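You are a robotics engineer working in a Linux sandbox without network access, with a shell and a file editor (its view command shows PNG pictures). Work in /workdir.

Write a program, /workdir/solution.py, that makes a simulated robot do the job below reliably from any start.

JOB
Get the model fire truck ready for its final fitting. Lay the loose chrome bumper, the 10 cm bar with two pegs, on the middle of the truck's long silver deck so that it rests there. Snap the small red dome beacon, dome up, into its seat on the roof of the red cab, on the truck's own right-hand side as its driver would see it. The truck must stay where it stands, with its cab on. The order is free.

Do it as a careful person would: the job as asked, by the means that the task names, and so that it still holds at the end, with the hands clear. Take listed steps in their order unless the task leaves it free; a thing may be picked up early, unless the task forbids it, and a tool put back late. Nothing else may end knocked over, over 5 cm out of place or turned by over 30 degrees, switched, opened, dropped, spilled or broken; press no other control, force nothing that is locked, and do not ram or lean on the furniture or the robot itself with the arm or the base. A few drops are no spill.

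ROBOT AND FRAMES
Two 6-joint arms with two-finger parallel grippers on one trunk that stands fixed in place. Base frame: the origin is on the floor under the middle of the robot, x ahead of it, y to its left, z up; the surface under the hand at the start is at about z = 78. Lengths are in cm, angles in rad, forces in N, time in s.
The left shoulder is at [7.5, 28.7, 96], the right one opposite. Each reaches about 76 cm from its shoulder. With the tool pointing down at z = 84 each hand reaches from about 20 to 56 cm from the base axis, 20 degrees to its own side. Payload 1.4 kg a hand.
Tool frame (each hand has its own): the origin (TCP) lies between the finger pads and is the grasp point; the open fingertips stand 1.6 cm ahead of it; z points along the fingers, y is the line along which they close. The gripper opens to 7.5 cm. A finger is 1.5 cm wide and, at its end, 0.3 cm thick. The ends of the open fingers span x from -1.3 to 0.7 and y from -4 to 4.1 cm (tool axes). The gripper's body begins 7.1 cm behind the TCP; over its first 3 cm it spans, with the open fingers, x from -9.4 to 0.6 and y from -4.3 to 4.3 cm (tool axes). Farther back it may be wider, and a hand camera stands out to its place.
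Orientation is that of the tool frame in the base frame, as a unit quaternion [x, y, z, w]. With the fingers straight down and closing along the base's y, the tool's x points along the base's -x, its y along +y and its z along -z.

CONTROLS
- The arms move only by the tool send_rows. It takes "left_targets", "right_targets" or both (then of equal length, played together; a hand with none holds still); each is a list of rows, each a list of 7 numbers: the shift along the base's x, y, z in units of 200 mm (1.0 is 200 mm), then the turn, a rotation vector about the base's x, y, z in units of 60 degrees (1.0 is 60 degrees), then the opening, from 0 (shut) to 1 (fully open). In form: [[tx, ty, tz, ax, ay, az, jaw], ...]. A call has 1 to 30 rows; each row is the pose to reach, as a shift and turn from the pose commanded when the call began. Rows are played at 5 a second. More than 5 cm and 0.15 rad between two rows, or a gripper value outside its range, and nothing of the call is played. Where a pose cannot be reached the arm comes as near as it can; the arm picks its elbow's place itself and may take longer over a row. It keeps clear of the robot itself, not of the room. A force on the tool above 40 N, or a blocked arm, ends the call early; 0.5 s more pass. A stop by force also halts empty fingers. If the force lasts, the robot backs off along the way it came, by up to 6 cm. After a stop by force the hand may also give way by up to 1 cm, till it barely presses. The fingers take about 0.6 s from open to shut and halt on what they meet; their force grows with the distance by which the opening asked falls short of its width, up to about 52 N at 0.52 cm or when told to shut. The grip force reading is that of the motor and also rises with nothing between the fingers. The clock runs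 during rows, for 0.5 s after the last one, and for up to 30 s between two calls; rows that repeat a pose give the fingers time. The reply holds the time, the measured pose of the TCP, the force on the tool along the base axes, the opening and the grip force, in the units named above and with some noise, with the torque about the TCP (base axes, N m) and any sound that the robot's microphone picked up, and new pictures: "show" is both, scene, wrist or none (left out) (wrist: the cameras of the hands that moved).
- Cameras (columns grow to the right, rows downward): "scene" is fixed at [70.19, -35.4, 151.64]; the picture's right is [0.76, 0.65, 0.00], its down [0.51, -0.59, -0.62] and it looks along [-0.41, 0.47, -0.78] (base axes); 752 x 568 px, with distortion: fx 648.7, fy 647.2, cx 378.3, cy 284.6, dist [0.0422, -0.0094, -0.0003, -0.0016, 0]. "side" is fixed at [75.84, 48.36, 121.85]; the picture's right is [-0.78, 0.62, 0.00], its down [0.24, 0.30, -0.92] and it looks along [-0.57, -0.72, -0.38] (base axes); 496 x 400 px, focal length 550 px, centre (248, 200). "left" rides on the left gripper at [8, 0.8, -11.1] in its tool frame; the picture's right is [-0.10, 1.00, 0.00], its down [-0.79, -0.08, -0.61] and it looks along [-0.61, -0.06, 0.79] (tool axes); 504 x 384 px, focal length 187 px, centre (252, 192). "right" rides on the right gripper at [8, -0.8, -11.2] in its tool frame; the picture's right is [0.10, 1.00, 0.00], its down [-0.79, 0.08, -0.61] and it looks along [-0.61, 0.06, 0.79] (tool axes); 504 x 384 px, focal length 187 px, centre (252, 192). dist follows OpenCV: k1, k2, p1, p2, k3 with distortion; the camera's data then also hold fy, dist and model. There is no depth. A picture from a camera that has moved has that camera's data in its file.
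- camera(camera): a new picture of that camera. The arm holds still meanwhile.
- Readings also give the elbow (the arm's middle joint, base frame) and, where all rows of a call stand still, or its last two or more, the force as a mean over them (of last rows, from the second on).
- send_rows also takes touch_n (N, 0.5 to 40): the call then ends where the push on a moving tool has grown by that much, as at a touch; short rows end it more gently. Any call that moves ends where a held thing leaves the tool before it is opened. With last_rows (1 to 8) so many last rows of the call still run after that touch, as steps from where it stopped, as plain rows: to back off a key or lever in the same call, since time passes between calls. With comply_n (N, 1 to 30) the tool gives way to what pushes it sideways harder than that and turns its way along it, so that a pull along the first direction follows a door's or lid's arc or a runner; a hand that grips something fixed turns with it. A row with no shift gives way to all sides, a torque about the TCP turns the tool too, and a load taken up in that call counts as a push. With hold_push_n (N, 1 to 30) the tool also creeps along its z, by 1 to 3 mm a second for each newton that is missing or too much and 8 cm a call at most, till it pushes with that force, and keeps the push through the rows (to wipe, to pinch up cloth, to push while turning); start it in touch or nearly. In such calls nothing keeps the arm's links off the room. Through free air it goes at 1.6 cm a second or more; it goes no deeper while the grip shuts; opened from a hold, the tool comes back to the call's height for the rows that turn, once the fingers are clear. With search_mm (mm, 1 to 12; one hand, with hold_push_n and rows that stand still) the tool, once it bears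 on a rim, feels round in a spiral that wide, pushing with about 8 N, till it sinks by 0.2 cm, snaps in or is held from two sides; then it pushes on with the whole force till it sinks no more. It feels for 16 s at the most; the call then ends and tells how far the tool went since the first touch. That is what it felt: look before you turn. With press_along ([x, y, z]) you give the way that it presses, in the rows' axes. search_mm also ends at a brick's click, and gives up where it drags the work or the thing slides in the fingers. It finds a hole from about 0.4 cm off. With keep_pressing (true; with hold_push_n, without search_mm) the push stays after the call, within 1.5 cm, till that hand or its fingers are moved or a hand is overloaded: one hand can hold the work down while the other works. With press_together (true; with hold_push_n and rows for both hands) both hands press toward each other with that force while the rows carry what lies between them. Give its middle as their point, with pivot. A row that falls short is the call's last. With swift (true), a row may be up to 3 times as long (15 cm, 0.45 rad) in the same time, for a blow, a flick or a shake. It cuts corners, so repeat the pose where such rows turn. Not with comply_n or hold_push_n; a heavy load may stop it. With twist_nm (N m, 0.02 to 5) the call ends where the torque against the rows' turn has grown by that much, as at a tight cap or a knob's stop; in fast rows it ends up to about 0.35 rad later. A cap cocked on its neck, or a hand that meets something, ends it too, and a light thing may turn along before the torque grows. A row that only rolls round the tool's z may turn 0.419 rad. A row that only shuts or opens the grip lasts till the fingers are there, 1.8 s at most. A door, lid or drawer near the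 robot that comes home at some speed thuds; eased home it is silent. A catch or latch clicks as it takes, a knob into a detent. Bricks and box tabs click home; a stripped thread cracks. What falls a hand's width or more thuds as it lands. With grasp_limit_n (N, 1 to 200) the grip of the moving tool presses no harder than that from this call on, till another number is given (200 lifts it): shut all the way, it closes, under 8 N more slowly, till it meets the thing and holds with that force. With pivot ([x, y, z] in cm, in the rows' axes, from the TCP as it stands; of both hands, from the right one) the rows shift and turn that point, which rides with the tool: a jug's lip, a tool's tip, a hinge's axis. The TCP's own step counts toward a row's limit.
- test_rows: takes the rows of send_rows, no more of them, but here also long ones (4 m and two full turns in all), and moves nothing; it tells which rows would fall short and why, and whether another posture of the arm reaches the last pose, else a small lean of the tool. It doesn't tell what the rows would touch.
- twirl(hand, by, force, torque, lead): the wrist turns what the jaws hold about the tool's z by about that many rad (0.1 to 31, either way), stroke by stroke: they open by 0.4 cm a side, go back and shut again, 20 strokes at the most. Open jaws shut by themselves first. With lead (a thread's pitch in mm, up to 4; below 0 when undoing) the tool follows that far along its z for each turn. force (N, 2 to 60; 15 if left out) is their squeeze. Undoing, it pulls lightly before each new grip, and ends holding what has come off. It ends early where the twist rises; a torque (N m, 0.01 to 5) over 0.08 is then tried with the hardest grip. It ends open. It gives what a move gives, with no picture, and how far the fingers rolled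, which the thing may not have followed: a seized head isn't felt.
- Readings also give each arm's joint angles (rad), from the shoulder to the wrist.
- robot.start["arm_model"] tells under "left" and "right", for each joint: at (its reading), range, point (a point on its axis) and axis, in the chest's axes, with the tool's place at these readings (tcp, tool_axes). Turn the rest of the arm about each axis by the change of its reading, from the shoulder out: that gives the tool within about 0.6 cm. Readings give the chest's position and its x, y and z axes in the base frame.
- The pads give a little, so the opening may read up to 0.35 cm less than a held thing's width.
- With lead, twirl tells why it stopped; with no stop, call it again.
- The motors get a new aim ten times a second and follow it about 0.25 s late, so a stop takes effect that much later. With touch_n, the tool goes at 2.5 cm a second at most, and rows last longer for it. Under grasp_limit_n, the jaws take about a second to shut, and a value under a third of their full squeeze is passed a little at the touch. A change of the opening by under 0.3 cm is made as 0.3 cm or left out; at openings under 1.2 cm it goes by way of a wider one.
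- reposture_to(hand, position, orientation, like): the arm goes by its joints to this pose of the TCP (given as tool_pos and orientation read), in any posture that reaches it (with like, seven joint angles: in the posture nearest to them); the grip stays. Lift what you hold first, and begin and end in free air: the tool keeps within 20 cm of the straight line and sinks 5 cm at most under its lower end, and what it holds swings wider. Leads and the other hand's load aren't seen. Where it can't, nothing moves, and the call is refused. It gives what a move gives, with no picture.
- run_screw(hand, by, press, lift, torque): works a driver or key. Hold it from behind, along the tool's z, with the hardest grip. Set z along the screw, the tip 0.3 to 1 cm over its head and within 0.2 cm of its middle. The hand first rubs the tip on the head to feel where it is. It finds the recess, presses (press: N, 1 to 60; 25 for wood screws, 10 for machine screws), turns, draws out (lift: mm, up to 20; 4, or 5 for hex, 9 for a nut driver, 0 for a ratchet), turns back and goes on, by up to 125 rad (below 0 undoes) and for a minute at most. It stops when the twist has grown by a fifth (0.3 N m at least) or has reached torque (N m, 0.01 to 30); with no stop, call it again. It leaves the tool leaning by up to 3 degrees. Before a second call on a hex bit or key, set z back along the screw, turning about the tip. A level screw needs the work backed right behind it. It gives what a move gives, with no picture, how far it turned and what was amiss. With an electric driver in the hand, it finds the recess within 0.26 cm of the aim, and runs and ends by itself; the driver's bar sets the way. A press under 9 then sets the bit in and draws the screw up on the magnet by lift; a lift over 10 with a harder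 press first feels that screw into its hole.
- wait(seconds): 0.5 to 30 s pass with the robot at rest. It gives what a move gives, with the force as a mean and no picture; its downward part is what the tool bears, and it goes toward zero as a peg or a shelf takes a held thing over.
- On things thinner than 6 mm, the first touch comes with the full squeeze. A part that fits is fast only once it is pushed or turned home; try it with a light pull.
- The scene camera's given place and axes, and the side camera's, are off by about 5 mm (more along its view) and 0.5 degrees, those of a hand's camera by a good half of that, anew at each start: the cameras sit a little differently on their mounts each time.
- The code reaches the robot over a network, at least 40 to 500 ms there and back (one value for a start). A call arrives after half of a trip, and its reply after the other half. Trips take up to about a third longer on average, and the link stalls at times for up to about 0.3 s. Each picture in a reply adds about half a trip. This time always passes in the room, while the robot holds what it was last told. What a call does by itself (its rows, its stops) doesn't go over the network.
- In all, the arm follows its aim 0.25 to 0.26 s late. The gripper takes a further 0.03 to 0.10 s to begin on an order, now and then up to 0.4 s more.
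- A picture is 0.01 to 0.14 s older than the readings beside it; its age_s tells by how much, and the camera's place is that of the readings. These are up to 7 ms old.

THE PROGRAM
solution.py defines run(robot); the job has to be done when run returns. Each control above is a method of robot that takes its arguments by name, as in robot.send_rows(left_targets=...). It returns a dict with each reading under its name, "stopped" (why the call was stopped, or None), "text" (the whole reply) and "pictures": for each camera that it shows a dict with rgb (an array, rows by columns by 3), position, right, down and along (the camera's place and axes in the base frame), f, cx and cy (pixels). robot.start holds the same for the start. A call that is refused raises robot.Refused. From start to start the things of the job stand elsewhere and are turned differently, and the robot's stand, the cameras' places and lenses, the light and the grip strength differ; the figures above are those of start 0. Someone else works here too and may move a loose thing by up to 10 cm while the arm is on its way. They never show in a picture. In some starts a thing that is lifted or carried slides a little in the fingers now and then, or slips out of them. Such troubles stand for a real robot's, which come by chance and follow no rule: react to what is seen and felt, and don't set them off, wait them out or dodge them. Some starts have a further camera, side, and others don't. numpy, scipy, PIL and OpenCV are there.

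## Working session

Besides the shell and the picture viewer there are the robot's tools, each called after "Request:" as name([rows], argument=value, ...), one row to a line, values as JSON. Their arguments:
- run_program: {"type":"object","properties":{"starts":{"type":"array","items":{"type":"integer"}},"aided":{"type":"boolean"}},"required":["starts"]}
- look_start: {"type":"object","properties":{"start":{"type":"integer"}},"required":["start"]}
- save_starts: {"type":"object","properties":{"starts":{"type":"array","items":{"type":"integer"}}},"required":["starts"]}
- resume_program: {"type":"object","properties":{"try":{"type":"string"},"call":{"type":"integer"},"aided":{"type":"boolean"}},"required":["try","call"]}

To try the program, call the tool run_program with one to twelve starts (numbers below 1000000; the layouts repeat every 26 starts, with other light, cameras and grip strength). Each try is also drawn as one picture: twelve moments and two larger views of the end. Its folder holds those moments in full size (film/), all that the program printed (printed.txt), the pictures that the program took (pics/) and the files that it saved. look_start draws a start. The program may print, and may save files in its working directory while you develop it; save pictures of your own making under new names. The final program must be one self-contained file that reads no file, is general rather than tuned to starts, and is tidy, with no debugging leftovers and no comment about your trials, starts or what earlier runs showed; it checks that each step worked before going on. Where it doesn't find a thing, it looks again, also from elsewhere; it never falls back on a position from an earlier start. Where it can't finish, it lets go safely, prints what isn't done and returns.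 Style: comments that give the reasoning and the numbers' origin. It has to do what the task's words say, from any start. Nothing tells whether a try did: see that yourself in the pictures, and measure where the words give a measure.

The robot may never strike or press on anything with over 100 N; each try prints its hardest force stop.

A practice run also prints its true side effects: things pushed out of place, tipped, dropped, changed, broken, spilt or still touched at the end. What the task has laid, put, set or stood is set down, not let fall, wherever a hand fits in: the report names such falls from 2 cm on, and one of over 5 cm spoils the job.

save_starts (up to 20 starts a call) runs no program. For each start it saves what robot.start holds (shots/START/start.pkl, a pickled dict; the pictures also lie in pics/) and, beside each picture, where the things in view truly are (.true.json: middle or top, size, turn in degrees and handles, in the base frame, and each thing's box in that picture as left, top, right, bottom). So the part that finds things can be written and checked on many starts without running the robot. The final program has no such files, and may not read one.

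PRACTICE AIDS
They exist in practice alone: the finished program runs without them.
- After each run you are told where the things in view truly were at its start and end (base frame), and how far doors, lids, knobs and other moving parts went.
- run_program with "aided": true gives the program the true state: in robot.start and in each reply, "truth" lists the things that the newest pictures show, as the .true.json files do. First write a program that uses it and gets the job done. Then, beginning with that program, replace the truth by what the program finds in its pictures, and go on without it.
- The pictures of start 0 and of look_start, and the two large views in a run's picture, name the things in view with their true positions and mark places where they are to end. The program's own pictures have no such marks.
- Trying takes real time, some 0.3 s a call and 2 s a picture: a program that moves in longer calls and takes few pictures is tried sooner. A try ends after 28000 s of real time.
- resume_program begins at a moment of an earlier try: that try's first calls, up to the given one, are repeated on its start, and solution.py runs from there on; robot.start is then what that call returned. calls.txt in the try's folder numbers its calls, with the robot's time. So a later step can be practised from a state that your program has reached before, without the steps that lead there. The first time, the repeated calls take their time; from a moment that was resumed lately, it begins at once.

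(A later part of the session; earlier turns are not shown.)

```bash
cd /workdir/dev; wc -l src/*; cat mk.sh; cat src/a_head.py
```

```text
   75 src/a_head.py
  234 src/b_vis.py
  100 src/c_find.py
  317 src/d_arm.py
  596 src/e_job.py
   49 src/z_dev.py
 1371 total
#!/bin/sh
cd /workdir/dev/src; cat a_head.py b_vis.py c_find.py d_arm.py e_job.py z_dev.py $1 > /workdir/solution.py
"""Lay the chrome bumper on the fire truck's deck and snap the beacon into the cab's roof.

The arms' readings are off by millimetres and degrees, so the hand cameras measure each hand
against the truck itself. All places are in cm in the truck's frame: the origin on the floor
under the cab's middle, y the way the truck drives, x to its driver's right, z up.
"""
import collections
import copy
import itertools
import re

import cv2
import numpy as np
from scipy.spatial.transform import Rotation

UP = np.array([0.0, 0.0, 1.0])
TABLE = 78.0

# The truck's measures, taken from pictures of the model.
DECK_Z, DECK_HALF, DECK_REAR, DECK_FRONT, DECK_PLATE = 83.8, 4.83, -39.2, -7.35, 0.2
LEDGE_X, LEDGE_Z, LEDGE_REAR = -4.57, 84.7, -27.6  # a step along the deck's left side
STEP_X = -2.4                                      # its inner edge
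DECK_MIDDLE = np.array([0.2, -18.6, DECK_Z])       # of the free stretch beside that step
SEAT = np.array([2.40, 0.56, 87.32])               # the front boss on the roof's right side
SEAT_SLOPE = np.array([0.24, 0.0, 1.0])            # the normal of the roof there
# The roof is a convex cap: rings of (height, half width, y where the round front begins, front).
ROOF_RINGS, ROOF_REAR = ((86.5, 3.89, 1.9, 3.92), (87.15, 3.28, 1.7, 3.4), (87.5, 1.5, 0.5, 1.8)), -4.45
TRUCK_BOXES = np.array([
    [[-4.0, -4.5, TABLE], [4.0, 4.2, 87.5]],       # cab
    [[-5.0, -7.4, TABLE], [5.0, 5.6, 84.0]],       # bonnet and mudguards
    [[-5.0, -40.4, TABLE], [5.0, -7.3, DECK_Z]],   # body
    [[-4.6, -27.7, TABLE], [-2.4, -7.3, LEDGE_Z]],  # step
    [[-2.1, -10.5, TABLE], [2.1, -7.0, 86.5]]])    # boom rest

# The bumper in its own frame: the origin under the bar's middle, x the way the pegs point.
BAR_HEIGHT, BAR_WIDTH, BAR_HALF = 0.95, 1.55, 4.8
STRIP_HALF = np.array([0.54, 2.85])                # the cream strip on top of the bar
PEG_Y, PEG_Z, PEG_END = 1.2, 0.4, 2.75

# The beacon: a red dome on a chrome rim with a peg below; heights above the peg's end.
DOME_WIDTH, DOME_Z = 0.75, 0.8

# A finger's outline as its hand's camera sees it: (tool x, thickness outward from the pad, tool z).
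FINGER = np.array([[-2.78, 0, -1.5], [-0.46, 0, 1.6], [0.59, 0, 1.6], [0.59, 0.29, 1.6],
                   [0.66, 0.74, -1.16], [0.66, 1.3, -2.5]])
FULL_OPEN = 7.5


class Trouble(Exception):
    """A step did not work; the text says which."""


def turn(vector):
    return Rotation.from_rotvec(vector).as_matrix()


def square(axes):
    """The nearest exact rotation; rounding errors would otherwise grow from fit to fit."""
    return Rotation.from_matrix(axes).as_matrix()


def turn_between(start, end):
    return Rotation.from_matrix(end @ start.T).as_rotvec()


def attitude(yaw, pitch=0.0, roll=0.0):
    """Tool axes from degrees. All zero: fingers down, closing along y, the camera on the -x side.
    Pitch leans the fingers away from the camera, roll leans them along their closing line."""
    return Rotation.from_euler("ZYX", [yaw, -pitch, roll], degrees=True).as_matrix() @ np.diag([-1, 1, -1])


def length(vectors):
    return np.linalg.norm(vectors, axis=-1)
```

```bash
cd /workdir/dev; cat src/b_vis.py
```

```text
# ---------------------------------------------------------------- pictures

class View:
    """A picture, freed of distortion, with its camera's place and axes in some frame."""

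    def __init__(self, picture):
        self.focal = np.array([picture["f"], picture.get("fy", picture["f"])])
        self.centre = np.array([picture["cx"], picture["cy"]]) - 0.5  # in pixel indices
        rgb = picture["rgb"]
        if "dist" in picture:
            lens = np.diag([*self.focal, 1.0])
            lens[:2, 2] = self.centre
            rgb = cv2.undistort(rgb, lens, np.array(picture["dist"], float))
        self.place = np.array(picture["position"], float)
        self.axes = square(np.transpose([picture["right"], picture["down"], picture["along"]]))
        self.red, self.green, self.blue = cv2.split(cv2.GaussianBlur(rgb.astype(np.float32), (0, 0), 0.6))
        # Independent of the brightness: about 0.1 on wood and 0.6 on red paint.
        self.redness = (self.red - self.green) / (self.red + self.green + self.blue + 30)
        self.clear = np.ones(rgb.shape[:2], np.float32)  # 0 where the own gripper is in the way

    def carried(self, axes, shift):
        """The same picture with the camera turned about the origin, then shifted."""
        other = copy.copy(self)
        other.place, other.axes = axes @ self.place + shift, axes @ self.axes
        return other

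    def inside(self, axes, origin):
        """The same picture in the frame that has these axes and this origin."""
        return self.carried(axes.T, -axes.T @ origin)

    def project(self, points):
        seen = (points - self.place) @ self.axes
        return seen[..., :2] / np.maximum(seen[..., 2:], 0.01) * self.focal + self.centre

    def ray(self, pixel):
        return self.axes @ np.r_[(pixel - self.centre) / self.focal, 1.0]

    def on_level(self, pixel, z):
        ray = self.ray(pixel)
        return self.place + ray * (z - self.place[2]) / ray[2]

    def read(self, image, pixels, quality=cv2.INTER_LINEAR):
        """The image's values at a two-dimensional array of pixels; 0 outside the picture."""
        return cv2.remap(image, np.clip(pixels, -9, 9999).astype(np.float32), None, quality)

    def sees(self, pixels):
        return self.read(self.clear, pixels) > 0.99

    def behind_truck(self, points, margin):
        """Which points the truck, grown by the margin, hides or contains."""
        hidden = np.zeros(points.shape[:-1], bool)
        for low, high in TRUCK_BOXES:
            ends = [(side - self.place) / (points - self.place + 1e-9) for side in (low - margin, high + margin)]
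            enter, leave = np.minimum(*ends).max(-1), np.maximum(*ends).min(-1)
            hidden |= (enter < leave) & (enter < 1) & (leave > 0)
        return hidden


def level_grid(centre, half, step, yaw=0.0):
    """Points on a level square; the first index runs along its x, the second along its y."""
    ticks = np.arange(-round(half / step), round(half / step) + 1) * step
    x, y = np.meshgrid(ticks, ticks, indexing="ij")
    return np.stack([x, y, np.zeros_like(x)], -1) @ turn(UP * yaw).T + centre


def box_mean(image, step, x, y):
    """For each cell of a level grid, the mean over the box that spans x and y (cm) from it."""
    reach = int(np.ceil(np.abs([*x, *y]).max() / step))
    cells = np.arange(-reach, reach + 1) * step
    across, along = (np.clip(np.minimum(cells - low, high - cells) / step + 0.5, 0, 1) for low, high in (x, y))
    return cv2.sepFilter2D(image, -1, along / along.sum(), across / across.sum(), borderType=cv2.BORDER_CONSTANT)


def outline(view, corners, spacing):
    """Points along a chain of corners, and the normals of their picture. They point outward
    where the chain runs clockwise in the picture."""
    run = np.r_[0, np.cumsum(length(np.diff(corners, axis=0)))]
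    stations = np.arange(spacing / 2, run[-1], spacing)
    points, ahead = (np.column_stack([np.interp(s, run, c) for c in corners.T]) for s in (stations, stations + 0.01))
    step = view.project(ahead) - view.project(points)
    return points, np.column_stack([step[:, 1], -step[:, 0]]) / (length(step)[:, None] + 1e-9)


def find_edges(view, image, points, normals, reach):
    """Where, within reach (px) along each normal, the image falls most steeply.
    Gives the pixels, which of them could be seen and which of them are real edges."""
    pixels = view.project(points)
    offsets = np.arange(-reach - 1, reach + 1.1, 0.5)
    lines = pixels[:, None] + offsets[None, :, None] * normals[:, None]
    values = view.read(image, lines, cv2.INTER_CUBIC)
    fall, offsets = values[:, :-2] - values[:, 2:], offsets[1:-1]
    best = 1 + np.argmax((fall * np.exp(-0.5 * (offsets / reach) ** 2))[:, 1:-1], axis=1)
    before, peak, after = (fall[np.arange(len(best)), best + k] for k in (-1, 0, 1))
    between = np.clip(0.5 * (before - after) / np.minimum(before - 2 * peak + after, -1e-3), -1, 1)
    seen = view.sees(lines).all(axis=1)
    # 8 grey levels a pixel stand well above the cameras' grain.
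    return pixels + (offsets[best] + 0.5 * between)[:, None] * normals, seen, seen & (peak > 8)


def nudged(view, pivot, by):
    """The view with its camera shifted by by[:3] and turned about the pivot by by[3:]."""
    axes = turn(by[3:])
    return view.carried(axes, pivot - axes @ pivot + by[:3])


def fit_edges(view, outlines, pivot, slack, reaches, guess=np.zeros(6)):
    """Move the camera till the model's outlines lie on the picture's edges.

    outlines(view) lists (image, points, normals), each image being high inside. slack is how far
    the camera may be off: three shifts (cm) and three turns about the pivot (rad); guess is in
    units of it. Gives the moved view and, for each outline, how many of its points could be seen
    and how many of them fit within a pixel."""
    by = guess.copy()
    for reach in reaches:
        now = nudged(view, pivot, by * slack)
        parts = [(points, normals, *find_edges(now, image, points, normals, reach))
                 for image, points, normals in outlines(now)]
        points, normals, edges, _, real = map(np.concatenate, zip(*parts))

        def misses(by):
            return ((nudged(view, pivot, by * slack).project(points[real]) - edges[real]) * normals[real]).sum(axis=1)

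        slopes = np.column_stack([(misses(by + 0.01 * unit) - misses(by)) / 0.01 for unit in np.eye(6)])
        for _ in range(3):
            miss = misses(by)
            weighted = slopes.T / (1 + (miss / (0.3 * reach)) ** 2)  # stray edges count little
            by -= np.linalg.solve(weighted @ slopes + np.eye(6), weighted @ miss + by)
    now = nudged(view, pivot, by * slack)
    return now, [(seen.sum(), (real & (np.abs(((now.project(points) - edges) * normals).sum(axis=1)) < 1)).sum())
                 for points, normals, edges, seen, real in parts]


# ---------------------------------------------------------------- the truck

def roof_points():
    """First the arch at the cab's open back, from left to right, then the rings' round fronts."""
    arch = sorted((side * half, ROOF_REAR, z) for z, half, _, _ in ROOF_RINGS for side in (-1, 1))
    fronts = [(half * np.cos(angle), start + (front - start) * np.sin(angle), z)
              for z, half, start, front in ROOF_RINGS for angle in np.linspace(0, np.pi, 25)]
    return np.array(arch + fronts)


ROOF = roof_points()


def truck_outlines(view):
    """The red roof's silhouette and the silver deck's rim, which stands out in the blue channel."""
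    hull = cv2.convexHull(view.project(ROOF).astype(np.float32), returnPoints=False)[:, 0]
    chain = []
    for here, there in zip(hull, np.roll(hull, -1)):  # across the back, follow the arch
        chain += range(here, there, np.sign(there - here)) if max(here, there) < 2 * len(ROOF_RINGS) else [here]
    roof = outline(view, ROOF[chain + chain[:1]], 0.25)

    def edge(side, start, end):
        """Of the plate's upper and lower edge, the outer one as the camera sees it."""
        z = DECK_Z - DECK_PLATE * (side * view.place[0] > DECK_HALF)
        return [side * DECK_HALF, start, z], [side * DECK_HALF, end, z]

    rim = outline(view, np.array([*edge(1, DECK_FRONT, DECK_REAR), *edge(-1, DECK_REAR, LEDGE_REAR)]), 0.6)
    ledge = outline(view, np.array([[LEDGE_X, LEDGE_REAR, LEDGE_Z], [LEDGE_X, DECK_FRONT, LEDGE_Z]]), 0.6)
    return [(view.red - view.green, *roof), (view.blue, *map(np.vstack, zip(rim, ledge)))]


def find_truck(view):
    """Search a view in the base frame for a silver oblong with a red roof ahead of it.
    Gives the score (1 for a perfect match), the frame's origin and its yaw."""
    step, centre = 0.5, np.array([45.0, 0, 0])  # the middle of the arms' working range
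    red = np.clip((view.redness - 0.25) / 0.2, 0, 1)
    # Silver is colourless and among the brightest things in the blue channel.
    silver = np.clip(1.5 * view.blue / np.percentile(view.blue, 90) - 0.5, 0, 1)
    silver *= np.clip((view.blue / (view.red + 1) - 0.55) / 0.15, 0, 1)

    def best_at(yaw):
        grid = level_grid(centre, 60, step, yaw)
        roof = view.read(red, view.project(grid + UP * ROOF_RINGS[1][0]))
        deck = view.read(silver, view.project(grid + UP * DECK_Z))
        along = (DECK_REAR, DECK_FRONT)
        beside = np.maximum(*(box_mean(deck, step, x, along) for x in ((-7, -5.3), (5.3, 7))))
        behind = box_mean(deck, step, (-4.5, 4.5), (DECK_REAR - 3, DECK_REAR - 1))
        body = box_mean(deck, step, (-4.5, 4.5), along) - 0.7 * beside - 0.1 * behind
        cab = box_mean(roof, step, (-3.5, 3.5), (-4.2, 3.4)) - 0.3 * box_mean(roof, step, (-3.5, 3.5), (-7, -4.8))
        score = np.sqrt(np.maximum(body, 0) * np.maximum(cab, 0))
        cell = np.unravel_index(score.argmax(), score.shape)
        return score[cell], grid[cell], yaw

    rough = max(map(best_at, np.radians(np.arange(-180, 180, 6))), key=lambda found: found[0])
    return max(map(best_at, rough[2] + np.radians(np.arange(-4, 4.1, 1))), key=lambda found: found[0])


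def align_with_truck(view, pivot, slack, least=50):
    """The view with its camera's true pose in the truck's frame, or None if the truck won't fit.

    A narrowing random search first finds a pose where the outlines part what is red or silver
    from what is not; that brings the edges within reach of the fine fit."""
    (_, *roof), (_, *deck) = truck_outlines(view)
    # The cowl and the pillars are red too, but thin: opening the image leaves the roof alone.
    broad = cv2.morphologyEx(view.redness, cv2.MORPH_OPEN, cv2.getStructuringElement(cv2.MORPH_ELLIPSE, (9, 9)))
    parts = ((broad / 0.3, *roof), (np.log(view.blue + 20) / 0.5, *deck))
    chance, best = np.random.default_rng(0), np.zeros((30, 6))
    for spread, gap in ((1.0, 6), (0.5, 5), (0.25, 4), (0.12, 3), (0.06, 2.5)):
        tries = np.vstack([best, np.repeat(best, 40, axis=0) + spread * chance.standard_normal((1200, 6))])
        shifts, turns = (tries * slack)[:, None, :3], turn((tries * slack)[:, 3:])
        score = -0.5 * (tries ** 2).sum(axis=1)
        for image, points, normals in parts:
            image = cv2.GaussianBlur(image, (0, 0), gap / 2)
            pixels = view.project((points[::2] - pivot - shifts) @ turns + pivot)
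            inner, outer = pixels - gap * normals[::2], pixels + gap * normals[::2]
            contrast = np.clip(view.read(image, inner) - view.read(image, outer), -1, 1)
            score += (contrast * view.sees(inner) * view.sees(outer)).sum(axis=1)
        best = tries[np.argsort(-score)[:30]]
    fitted, counts = fit_edges(view, truck_outlines, pivot, slack, (3, 3, 2, 2, 2, 2), best[0])
    (roof_seen, roof_fits), (deck_seen, deck_fits) = counts
    # A true pose explains nearly all of the roof's outline, a false one about a third by chance.
    return fitted if roof_fits >= 0.55 * roof_seen and roof_fits + deck_fits >= max(0.5 * (roof_seen + deck_seen), least) else None


def finger_outlines(view, width):
    """Both fingers' outlines in the tool's frame; they are darker than what lies behind."""
    finger = FINGER + [0, width / 2, 0]
    dark = -np.maximum(np.maximum(view.red, view.green), view.blue)
    return [(dark, *outline(view, chain, 0.2)) for chain in (finger, finger[::-1] * [1, -1, 1])]


def mask_gripper(view, width):
    """Mark the fingers and the body behind them in a view that is in the tool's frame."""
    view.clear = view.clear.copy()
    finger = np.vstack([FINGER, [[0.7, 3.2, -5.5], [-6.5, 0, -5.5]]]) + [0, width / 2, 0]
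    body = np.array(list(itertools.product((-9.4, 0.6), (-5.5, 5.5), (-6.5, -10.0))))
    for part in (finger, finger * [1, -1, 1], body):
        hull = cv2.convexHull(view.project(part).round().astype(np.int32))
        cv2.fillConvexPoly(view.clear, hull, 0)
    view.clear = cv2.erode(view.clear, np.ones((3, 3)))
```

```bash
cd /workdir/dev; cat src/c_find.py
```

```text
# ---------------------------------------------------------------- the loose parts

def over_deck(points):
    return (np.abs(points[..., 0]) < DECK_HALF) & (points[..., 1] > DECK_REAR) & (points[..., 1] < DECK_FRONT)


def find_bumper(view, centre, half, level):
    """Search a square of a level surface for the cream strip: an even, bright oblong that is
    darker all round and has chrome at both ends. Gives the score, the place and the yaw."""
    step = 0.2
    # Chrome gleams white; the strip has only about 0.6 as much blue as red.
    light = np.log(view.red + view.green + 40) - 4 * np.clip(view.blue / (view.red + 10) - 0.8, 0, 0.2)
    x, y = STRIP_HALF
    middle = np.r_[centre[:2], level + BAR_HEIGHT]

    def best_at(yaw, middle, half):
        grid = level_grid(middle, half + 5, step, yaw)
        pixels = view.project(grid)
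        image = view.read(light, pixels)
        body = (0.1 - x, x - 0.1), (0.1 - y, y - 0.1)
        strip = box_mean(image, step, *body)
        uneven = np.sqrt(np.maximum(box_mean(image ** 2, step, *body) - strip ** 2, 0))
        rises = np.array([strip - box_mean(image, step, *box) for box in (
            ((x + 0.1, x + 0.5), (-y, y)), ((-x - 0.5, -x - 0.1), (-y, y)),
            ((-x, x), (y + 0.1, y + 1.5)), ((-x, x), (-y - 1.5, -y - 0.1)))]).clip(max=0.8)
        score = 0.5 * rises.mean(axis=0) + rises.min(axis=0) - uneven
        whole = box_mean(view.sees(pixels).astype(np.float32), step, (-1, 1), (-y - 1, y + 1)) > 0.97
        score[~whole | (length(grid - middle) > half)] = -1
        cells = score > 0
        possible = over_deck(grid[cells]) if level > TABLE + 3 else ~view.behind_truck(grid[cells], 0.3)
        score[cells] = np.where(possible, score[cells], -1)
        cell = np.unravel_index(score.argmax(), score.shape)
        return score[cell], grid[cell], yaw

    _, middle, yaw = max((best_at(yaw, middle, half) for yaw in np.radians(np.arange(0, 180, 9))), key=lambda f: f[0])
    score, middle, yaw = max((best_at(yaw + by, middle, 1) for by in np.radians(np.arange(-6, 7, 2))), key=lambda f: f[0])
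    return score, middle - UP * BAR_HEIGHT, yaw


def measure_bumper(view, place, yaw, slack):
    """From close by: the strip's edges give the bumper's place, which may be off by slack (cm, along
    x, y and z), and the pegs tell its two long sides apart. Gives place and yaw, or None."""
    own = view.inside(turn(UP * yaw), place)
    middle = own.project(np.array([[(0, y, BAR_HEIGHT) for y in np.linspace(-2, 2, 15)]]))
    light = view.red + view.green
    # The chrome round the strip is darker or, where it gleams, bluer.
    tint = np.median(view.read(view.blue / (view.red + 1), middle))
    cream = light - 4 * np.maximum(view.blue - (tint + 0.03) * view.red, 0)
    corners = np.column_stack([STRIP_HALF * [[1, 1], [1, -1], [-1, -1], [-1, 1], [1, 1]], np.full(5, BAR_HEIGHT)])
    fitted, [(seen, fits)] = fit_edges(own, lambda v: [(cream, *outline(v, corners, 0.1))],
                                       np.zeros(3), np.r_[slack, 0.02, 0.02, 0.05], (5, 4, 3, 2, 2))
    if fits < 0.7 * max(seen, 90):
        return None
    axes = view.axes @ fitted.axes.T
    place, yaw = view.place - axes @ fitted.place, np.arctan2(axes[1, 0], axes[0, 0])

    def pegs(side):
        lines = np.array([[(side * x, y + aside, PEG_Z) for x in np.linspace(1.3, PEG_END - 0.2, 12) for y in (-PEG_Y, PEG_Y)]
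                          for aside in (-0.4, 0, 0.4)])
        pixels = fitted.project(lines)
        left, peg, right = view.read(light, pixels)
        return (np.minimum(np.abs(peg - left), np.abs(peg - right)) * view.sees(pixels).all(axis=0)).mean()

    return place, yaw + (np.pi if pegs(-1) > pegs(1) else 0)


def find_beacons(view, centre, half):
    """Red spots of the dome's size that stand alone on the table within half of centre:
    a list of (score, place of the dome), the likeliest first."""
    step = 0.1
    grid = level_grid(np.r_[centre[:2], TABLE + DOME_Z], half + 1.5, step)
    pixels = view.project(grid)
    image = view.read(view.redness, pixels)
    spot = cv2.GaussianBlur(image, (0, 0), 0.18 / step)
    ring = cv2.circle(np.zeros((27, 27), np.uint8), (13, 13), 13, 1)  # 1.3 cm round the middle
    score = spot - cv2.dilate(spot, ring)
    score[~view.sees(pixels) | (length((grid - centre)[..., :2]) > half)] = 0
    peaks = (score > 0.06) & (score == cv2.dilate(score, np.ones((15, 15))))
    peaks[peaks] = ~view.behind_truck(grid[peaks], 0.6)
    return sorted(zip(score[peaks], grid[peaks]), key=lambda found: -found[0])


def measure_dome(view, place, reach):
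    """The middle pixel of the red spot within reach (cm) of place, or None if it is no dome."""
    zoom, scale = 4, view.focal[0] / ((place - view.place) @ view.axes[:, 2])  # px per cm there
    half = int((reach + DOME_WIDTH) * scale * zoom)
    pixels = view.project(place) + np.moveaxis(np.mgrid[-half:half + 1, -half:half + 1][::-1], 0, -1) / zoom
    redness = view.read(view.redness, pixels, cv2.INTER_CUBIC)
    ground, paint = np.percentile(redness, (40, 99))
    red = redness > max((ground + paint) / 2, ground + 0.08)
    spots = []
    for contour in cv2.findContours(red.astype(np.uint8), cv2.RETR_EXTERNAL, cv2.CHAIN_APPROX_NONE)[0]:
        moments = cv2.moments(cv2.convexHull(contour))  # the hull fills in the highlights
        width = 2 * np.sqrt(moments["m00"] / np.pi) / (scale * zoom)
        if 0.6 * DOME_WIDTH < width < 1.6 * DOME_WIDTH:
            spots.append(np.array([moments["m10"], moments["m01"]]) / moments["m00"] - half)
    nearest = min(spots, key=length, default=None)
    return None if nearest is None else view.project(place) + nearest / zoom
```

```bash
cd /workdir/dev; cat src/d_arm.py
```

```text
# ---------------------------------------------------------------- the arms

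# How far (rad) each joint trails its aim before friction lets it move, from the shoulder out.
DEAD_BAND = np.array([3, 13, 6, 5, 3, 6]) * 1e-3
STIFFNESS = np.array([80, 80, 80, 10, 10, 10])  # N m for each rad that a joint trails its aim
STRAIGHT_ELBOW = 0.3  # rad: the arm is stretched at 0.24, and near that the hand can't be steered
TIP_Z, TIP_X = 1.6, (-0.46, 0.59)  # the fingers' end edge in the tool's frame


class Link:
    """The robot, with the newest of each reading."""

    def __init__(self, robot):
        self.robot, self.state = robot, dict(robot.start)
        self.snapped = False  # whether a snap was heard, and no pop since

    def call(self, control, **arguments):
        try:
            reply = getattr(self.robot, control)(**arguments)
        except self.robot.Refused as refusal:
            raise Trouble(f"the robot refused a move: {refusal}") from None
        self.state.update(reply)
        for sound in re.findall("snap|pop", str(reply.get("heard"))):
            self.snapped = sound == "snap"
        return reply

    def view(self, camera):
        return View(self.call("camera", camera=camera)["pictures"][camera])


class Arm:
    """One arm's kinematics and moves, by its readings and in the base frame. Moves are planned for
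    the joints, since that is where the friction is."""

    def __init__(self, link, side):
        self.link, self.side = link, side
        model = link.state["arm_model"][side]
        chest = square(np.transpose(link.state["chest axes"]))
        origin = np.array(link.state["chest position"])
        self.used = length(model["axis"]) > 0.5  # six of the seven listed joints exist
        self.rest = np.array(model["at"])[self.used]
        self.low, self.high = np.array(model["range"])[self.used].T
        self.low[2] = STRAIGHT_ELBOW
        self.points = np.array(model["point"])[self.used] @ chest.T + origin
        self.axes = np.array(model["axis"])[self.used] @ chest.T
        self.axes /= length(self.axes)[:, None]
        self.rest_tcp = chest @ model["tcp"] + origin
        self.rest_axes = square(chest @ np.transpose(model["tool_axes"]))
        self.aim = self.joints()  # what was last commanded, less the sag: rows count from it
        self.opening = FULL_OPEN

    def read(self, name):
        return np.array(self.link.state[f"{self.side}_{name}"])

    def joints(self):
        return self.read("joint angles")[self.used]

    def reading(self):
        return self.read("tool_pos"), Rotation.from_quat(self.read("orientation")).as_matrix()

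    def forward(self, q, jacobian=False):
        steps = turn(self.axes * (q - self.rest)[:, None])
        R, t = np.eye(3), np.zeros(3)
        points, axes = np.empty((6, 3)), np.empty((6, 3))
        for j in range(6):
            points[j], axes[j] = R @ self.points[j] + t, R @ self.axes[j]
            R = R @ steps[j]
            t = points[j] - R @ self.points[j]
        p, R = R @ self.rest_tcp + t, R @ self.rest_axes
        if jacobian:  # a radian counts as 20 cm, the length of the hand
            return p, R, np.vstack([np.cross(axes, p - points).T, 20 * axes.T])
        return p, R

    def inverse(self, p, R, margin):
        """The joints for a pose, keeping the margin (rad) from their limits, or None."""
        bearing, rest_bearing = (np.arctan2(*(to - self.points[0])[1::-1]) for to in (p, self.rest_tcp))
        swivel = (np.arctan2(-R[0, 1], R[1, 1]) - bearing + np.pi) % (2 * np.pi) - np.pi
        if abs(swivel) > self.high[5] + 0.4:
            return None
        first, last = np.sign(self.axes[[0, 5]] @ UP)  # the two arms are mirror images
        q = np.array([self.rest[0] + first * (bearing - rest_bearing), 1.0, 1.0, 1.0, np.pi / 2, last * swivel])
        before = np.inf
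        for count in range(30):
            q = np.clip(q, self.low + margin, self.high - margin)
            p_now, R_now, J = self.forward(q, True)
            error = np.r_[p - p_now, 20 * turn_between(R_now, R)]
            if length(error) < 0.005:
                return q
            if length(error) > 0.97 * before and count > 4:
                break
            before = length(error)
            step = np.linalg.solve(J.T @ J + 0.02 * np.eye(6), J.T @ error)
            q = q + step / max(1, np.abs(step).max() / 0.5)
        return None

    def shifted(self, q, shift):
        """Joints that shift the hand; its attitude is kept as far as the joints allow."""
        steps = int(np.ceil(length(shift) / 1.0))
        for _ in range(steps):
            J = self.forward(q, True)[2] * np.array([1, 1, 1, 0.1, 0.1, 0.1])[:, None]
            wanted = np.r_[np.divide(shift, steps), 0, 0, 0]
            q = np.clip(q + np.linalg.solve(J.T @ J + 0.5 * np.eye(6), J.T @ wanted), self.low, self.high)
        return q

    def strain(self, force):
        """What to add to the aims so that the fingertips, where they stand, push with that force (N).
        Merely aiming lower would push along the fingers, as the wrist is so much softer than the rest."""
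        _, R, J = self.forward(self.joints(), True)
        torque = J[:3].T @ force + J[3:].T @ np.cross(TIP_Z * R[:, 2], force) / 20
        return torque / 100 / STIFFNESS

    def send(self, aims, openings=None, **options):
        """Play joint aims as rows."""
        openings = np.broadcast_to(self.opening if openings is None else openings, len(aims))
        self.opening = openings[-1]
        for first in range(0, len(aims), 30):
            p0, R0 = self.forward(self.aim)
            rows = [[*((p - p0) / 20), *(turn_between(R0, R) / (np.pi / 3)), opening / FULL_OPEN]
                    for (p, R), opening in zip(map(self.forward, aims[first:first + 30]), openings[first:])]
            reply = self.link.call("send_rows", **{f"{self.side}_targets": np.array(rows).tolist()}, **options)
            self.aim = aims[first + len(rows) - 1]
            if reply["stopped"] or "out of reach" in reply["text"]:
                self.aim = self.joints()
                raise Trouble(f"the {self.side} arm was stopped: {reply['stopped'] or 'out of reach'}")

    def set_opening(self, opening, rows=2, **options):
        self.send([self.aim] * rows, opening, **options)

    def between(self, corners):
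        """Joint waypoints through the corners, about 2 cm or 0.07 rad of the hand apart."""
        path = []
        for start, end in zip(corners, corners[1:]):
            J = self.forward((start + end) / 2, True)[2] @ (end - start)
            steps = int(np.ceil(max(length(J[:3]) / 2, length(J[3:]) / 20 / 0.07, np.abs(end - start).max() / 0.1)))
            path += [start + (end - start) * (k + 1) / steps for k in range(steps)]
        return path

    def astray(self):
        """Friction and sag leave the hand up to 1.5 cm from its aim, but not 2.5."""
        return length(self.forward(self.aim)[0] - self.reading()[0]) > 2.5

    def follow(self, path, openings=None):
        """Go along joint waypoints, each joint's aim leading by its dead band."""
        start = last = self.joints()
        lead, aims = self.aim - last, []
        for q in path + path[-1:]:
            moving = np.abs(q - last) > 4e-4
            lead = np.where(moving, np.sign(q - last) * DEAD_BAND, lead)
            last = np.where(moving, q, last)
            aims.append(last + lead)
        self.send(aims, openings)
        if self.astray():  # it may only be late
            self.link.call("wait", seconds=2)
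            if self.astray():
                raise Trouble(f"the {self.side} arm doesn't get to where it was sent")
        q = self.joints()  # a joint that has moved trails by its dead band; the rest is sag
        self.aim = q + np.where(np.abs(q - start) > 0.02, lead, np.clip(self.aim - q, -1.5 * DEAD_BAND, 1.5 * DEAD_BAND))

    def slide_in(self, aim, run_up=1.0, openings=None):
        """Come down onto an aim so that every joint is sliding, and always the same way round:
        friction then leaves the hand at the same place each time, within a millimetre. The wrist
        makes up for the sideways part; a run-up of 1 is about a centimetre high."""
        J = self.forward(aim, True)[2]
        way = np.array([3.5, 16, 10.5, 0, 0, 9]) * 1e-3 * run_up
        way[3:5] = np.linalg.lstsq(J[:2, 3:5], -J[:2] @ way, rcond=None)[0]
        lead, rows = np.sign(way) * DEAD_BAND, round(3 * run_up)
        back = self.between([self.aim, aim - way - lead])
        aims = back + back[-1:] + [aim + lead - way * k / rows for k in range(rows, -1, -1)] + [aim + lead, aim]
        if openings:  # wide on the way, narrow once there
            self.send(aims + [aim], [openings[0]] * len(aims) + [openings[1]])
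        else:
            self.send(aims)

    def press(self, aim, force):
        """Bear straight down with that force (N), aim being where the hand just touches."""
        goal = aim + self.strain(-force * UP)
        self.send(self.between([self.aim, goal]) + [goal])

    def rocked(self, q, lean, pivot):
        """Joints that turn the hand by a small rotation vector about a point of the tool's frame."""
        fixed = self.forward(q)[0] + self.forward(q)[1] @ pivot
        for _ in range(3):
            _, R, J = self.forward(q, True)
            q = q + np.linalg.solve(J, np.r_[np.cross(R @ pivot, lean), 20 * lean] / 3)
        p, R = self.forward(q)
        return self.shifted(q, fixed - p - R @ pivot)


class Hand(Arm):
    """An arm as its camera measures it against the truck, in the truck's frame."""

    def __init__(self, link, side):
        super().__init__(link, side)
        self.frame, self.origin = np.eye(3), np.zeros(3)  # the truck's frame in the base frame
        self.twist, self.offset = np.eye(3), np.zeros(3)  # from the read pose to the true one
        self.mount = np.eye(3), np.zeros(3)               # from the camera's given seat to its true one
        self.own = None                                   # the newest picture, in the tool's frame
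        self.load = None                                  # what it holds

    def true(self, p, R):
        return (p - self.origin) @ self.frame + self.offset, self.twist @ self.frame.T @ R

    def pose(self):
        return self.true(*self.reading())

    def solve(self, p, R, margin=0.02):
        return self.inverse(self.frame @ (p - self.offset) + self.origin, self.frame @ self.twist.T @ R, margin)

    def reach(self, p, R):
        q = self.solve(p, R, 0)
        if q is None:
            raise Trouble(f"the {self.side} hand can't reach far enough")
        return q

    def moved(self, q, shift):
        return self.shifted(q, self.frame @ shift)

    def leant(self, q, lean, pivot):
        return self.rocked(q, self.frame @ lean, pivot)

    def bearing(self, p):
        """The direction (degrees) in which a place lies from the shoulder."""
        x, y, _ = p - (self.points[0] - self.origin) @ self.frame
        return np.degrees(np.arctan2(y, x))

    def shape(self, opening):
        """Balls (tool x, y, z, radius) round the fingers, the body, the camera and the load."""
        balls = [(x, side * (opening / 2 + thick), z, 0) for side in (-1, 1)
                 for z, back, thick in ((TIP_Z, -0.5, 0.3), (-1.2, -2.6, 0.8), (-3, -4.2, 1.6), (-5, -6.5, 2.6))
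                 for x in np.linspace(back, 0.6, 3)]
        balls += [(x, y, -7.1, 0) for x in np.linspace(-9.4, 0.6, 5) for y in (-4.3, 0, 4.3)]
        balls += [(3, 0, -13, 0.8), (6, 0, -13, 0.8), (8.6, 0.8 if self.side == "left" else -0.8, -11.9, 1.8)]
        return np.array(balls + (self.load.balls if self.load else []))

    def clearance(self, p, R, opening, table=True):
        balls = self.shape(opening)
        points = balls[:, :3] @ R.T + p
        outside = np.maximum(np.maximum(TRUCK_BOXES[:, None, 0] - points, points - TRUCK_BOXES[:, None, 1]), 0)
        gaps = length(outside).min(axis=0)
        if table:  # 1.5 cm more for the loose parts on it
            gaps = np.minimum(gaps, points[:, 2] - TABLE - 1.5)
        return (gaps - balls[:, 3]).min()

    def travel(self, goal, opening=None):
        """Go to the joints of goal by the lowest way that keeps 2 cm off the truck and the table.
        Where the ends are nearer than that, the way must leave them steeply."""
        start = self.joints()
        widest = max(self.opening, opening or 0)
        ends = [self.true(*self.forward(q)) for q in (start, goal)]
        ends = [(p, self.clearance(p, R, widest)) for p, R in ends]
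        for up, down in sorted(itertools.product((0, 3, 6, 9, 13), repeat=2), key=sum):
            path = self.between([start, self.moved(start, UP * up), self.moved(goal, UP * down), goal])
            if all(self.clearance(p, R, widest) > min(2.0, *(gap + 0.5 * length((p - end)[:2]) for end, gap in ends)) - 0.15
                   for p, R in (self.true(*self.forward(q)) for q in path)):
                return self.follow(path or [goal], opening)
        raise Trouble(f"the {self.side} hand has no free way")

    def rise(self, height):
        q = self.joints()
        self.follow([self.moved(q, UP * z) for z in np.linspace(0, height, 2 + int(height))[1:]])

    def draw_out(self):
        """Shift the load away from the truck, should it reach in under the deck's edge."""
        p, R = self.pose()
        if self.clearance(p, R, 0, table=False) < 1:
            shifts = [2.5 * turn(UP * angle)[0] for angle in np.arange(8) * np.pi / 4]
            shift = max(shifts, key=lambda shift: self.clearance(p + shift, R, 0, table=False))
            self.follow([self.moved(self.joints(), shift * part) for part in (0.5, 1)])

    def parking(self):
        """Beside the robot, back from the table and clear of the other arm."""
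        side = 1 if self.side == "left" else -1
        return self.inverse(np.array([23, side * 39, 100]), attitude(side * 25), 0.02)

    def holds(self):
        """Empty fingers shut all the way; the thinnest grip, on the beacon, reads about 0.6 cm."""
        return self.opening == 0 and self.read("gripper_width") > 0.35

    def look(self):
        own = self.link.view(self.side).inside(*self.reading()[::-1]).carried(*self.mount)
        mask_gripper(own, self.read("gripper_width"))
        self.own = own
        return self.placed()

    def placed(self):
        """The newest picture in the truck's frame."""
        return self.own.carried(*self.pose()[::-1])

    def sight_fingers(self, afresh):
        """Correct the camera's seat by where the newest picture shows the fingers. Only wide open
        do they tell their distance; after that, just their middle is followed."""
        own, width = copy.copy(self.own), self.read("gripper_width")
        own.clear = np.ones_like(own.clear)
        slack, reaches = ([0.3, 0.3, 0.3, 0.003, 0.003, 0.003], (8, 6, 4, 3, 2, 2)) if afresh else ([0, 0.05, 0, 0, 0, 0], (2, 2))
        fitted, counts = fit_edges(own, lambda view: finger_outlines(view, width), own.place, np.array(slack), reaches)
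        if any(fits < 0.6 * seen for seen, fits in counts):
            return False
        axes = square(fitted.axes @ own.axes.T)
        self.mount = axes @ self.mount[0], axes @ (self.mount[1] - own.place) + fitted.place
        mask_gripper(fitted, width)
        self.own = fitted
        return True

    def sight_truck(self, afresh):
        """Correct the hand's pose by where the newest picture shows the truck, and give the picture
        with that pose. The readings' twist hardly changes, so only a fresh start takes it over."""
        p, R = self.pose()
        slack = np.array([1.2, 1.2, 0.7, 0.06, 0.06, 0.06] if afresh else [0.4, 0.4, 0.3, 0.015, 0.015, 0.015])
        fitted = align_with_truck(self.placed(), p, slack, 50 if afresh else 30)
        if fitted is not None:
            axes = fitted.axes @ self.own.axes.T
            self.offset = self.offset + fitted.place - axes @ self.own.place - p
            if afresh:
                self.twist = square(axes @ R.T @ self.twist)
        return fitted
```

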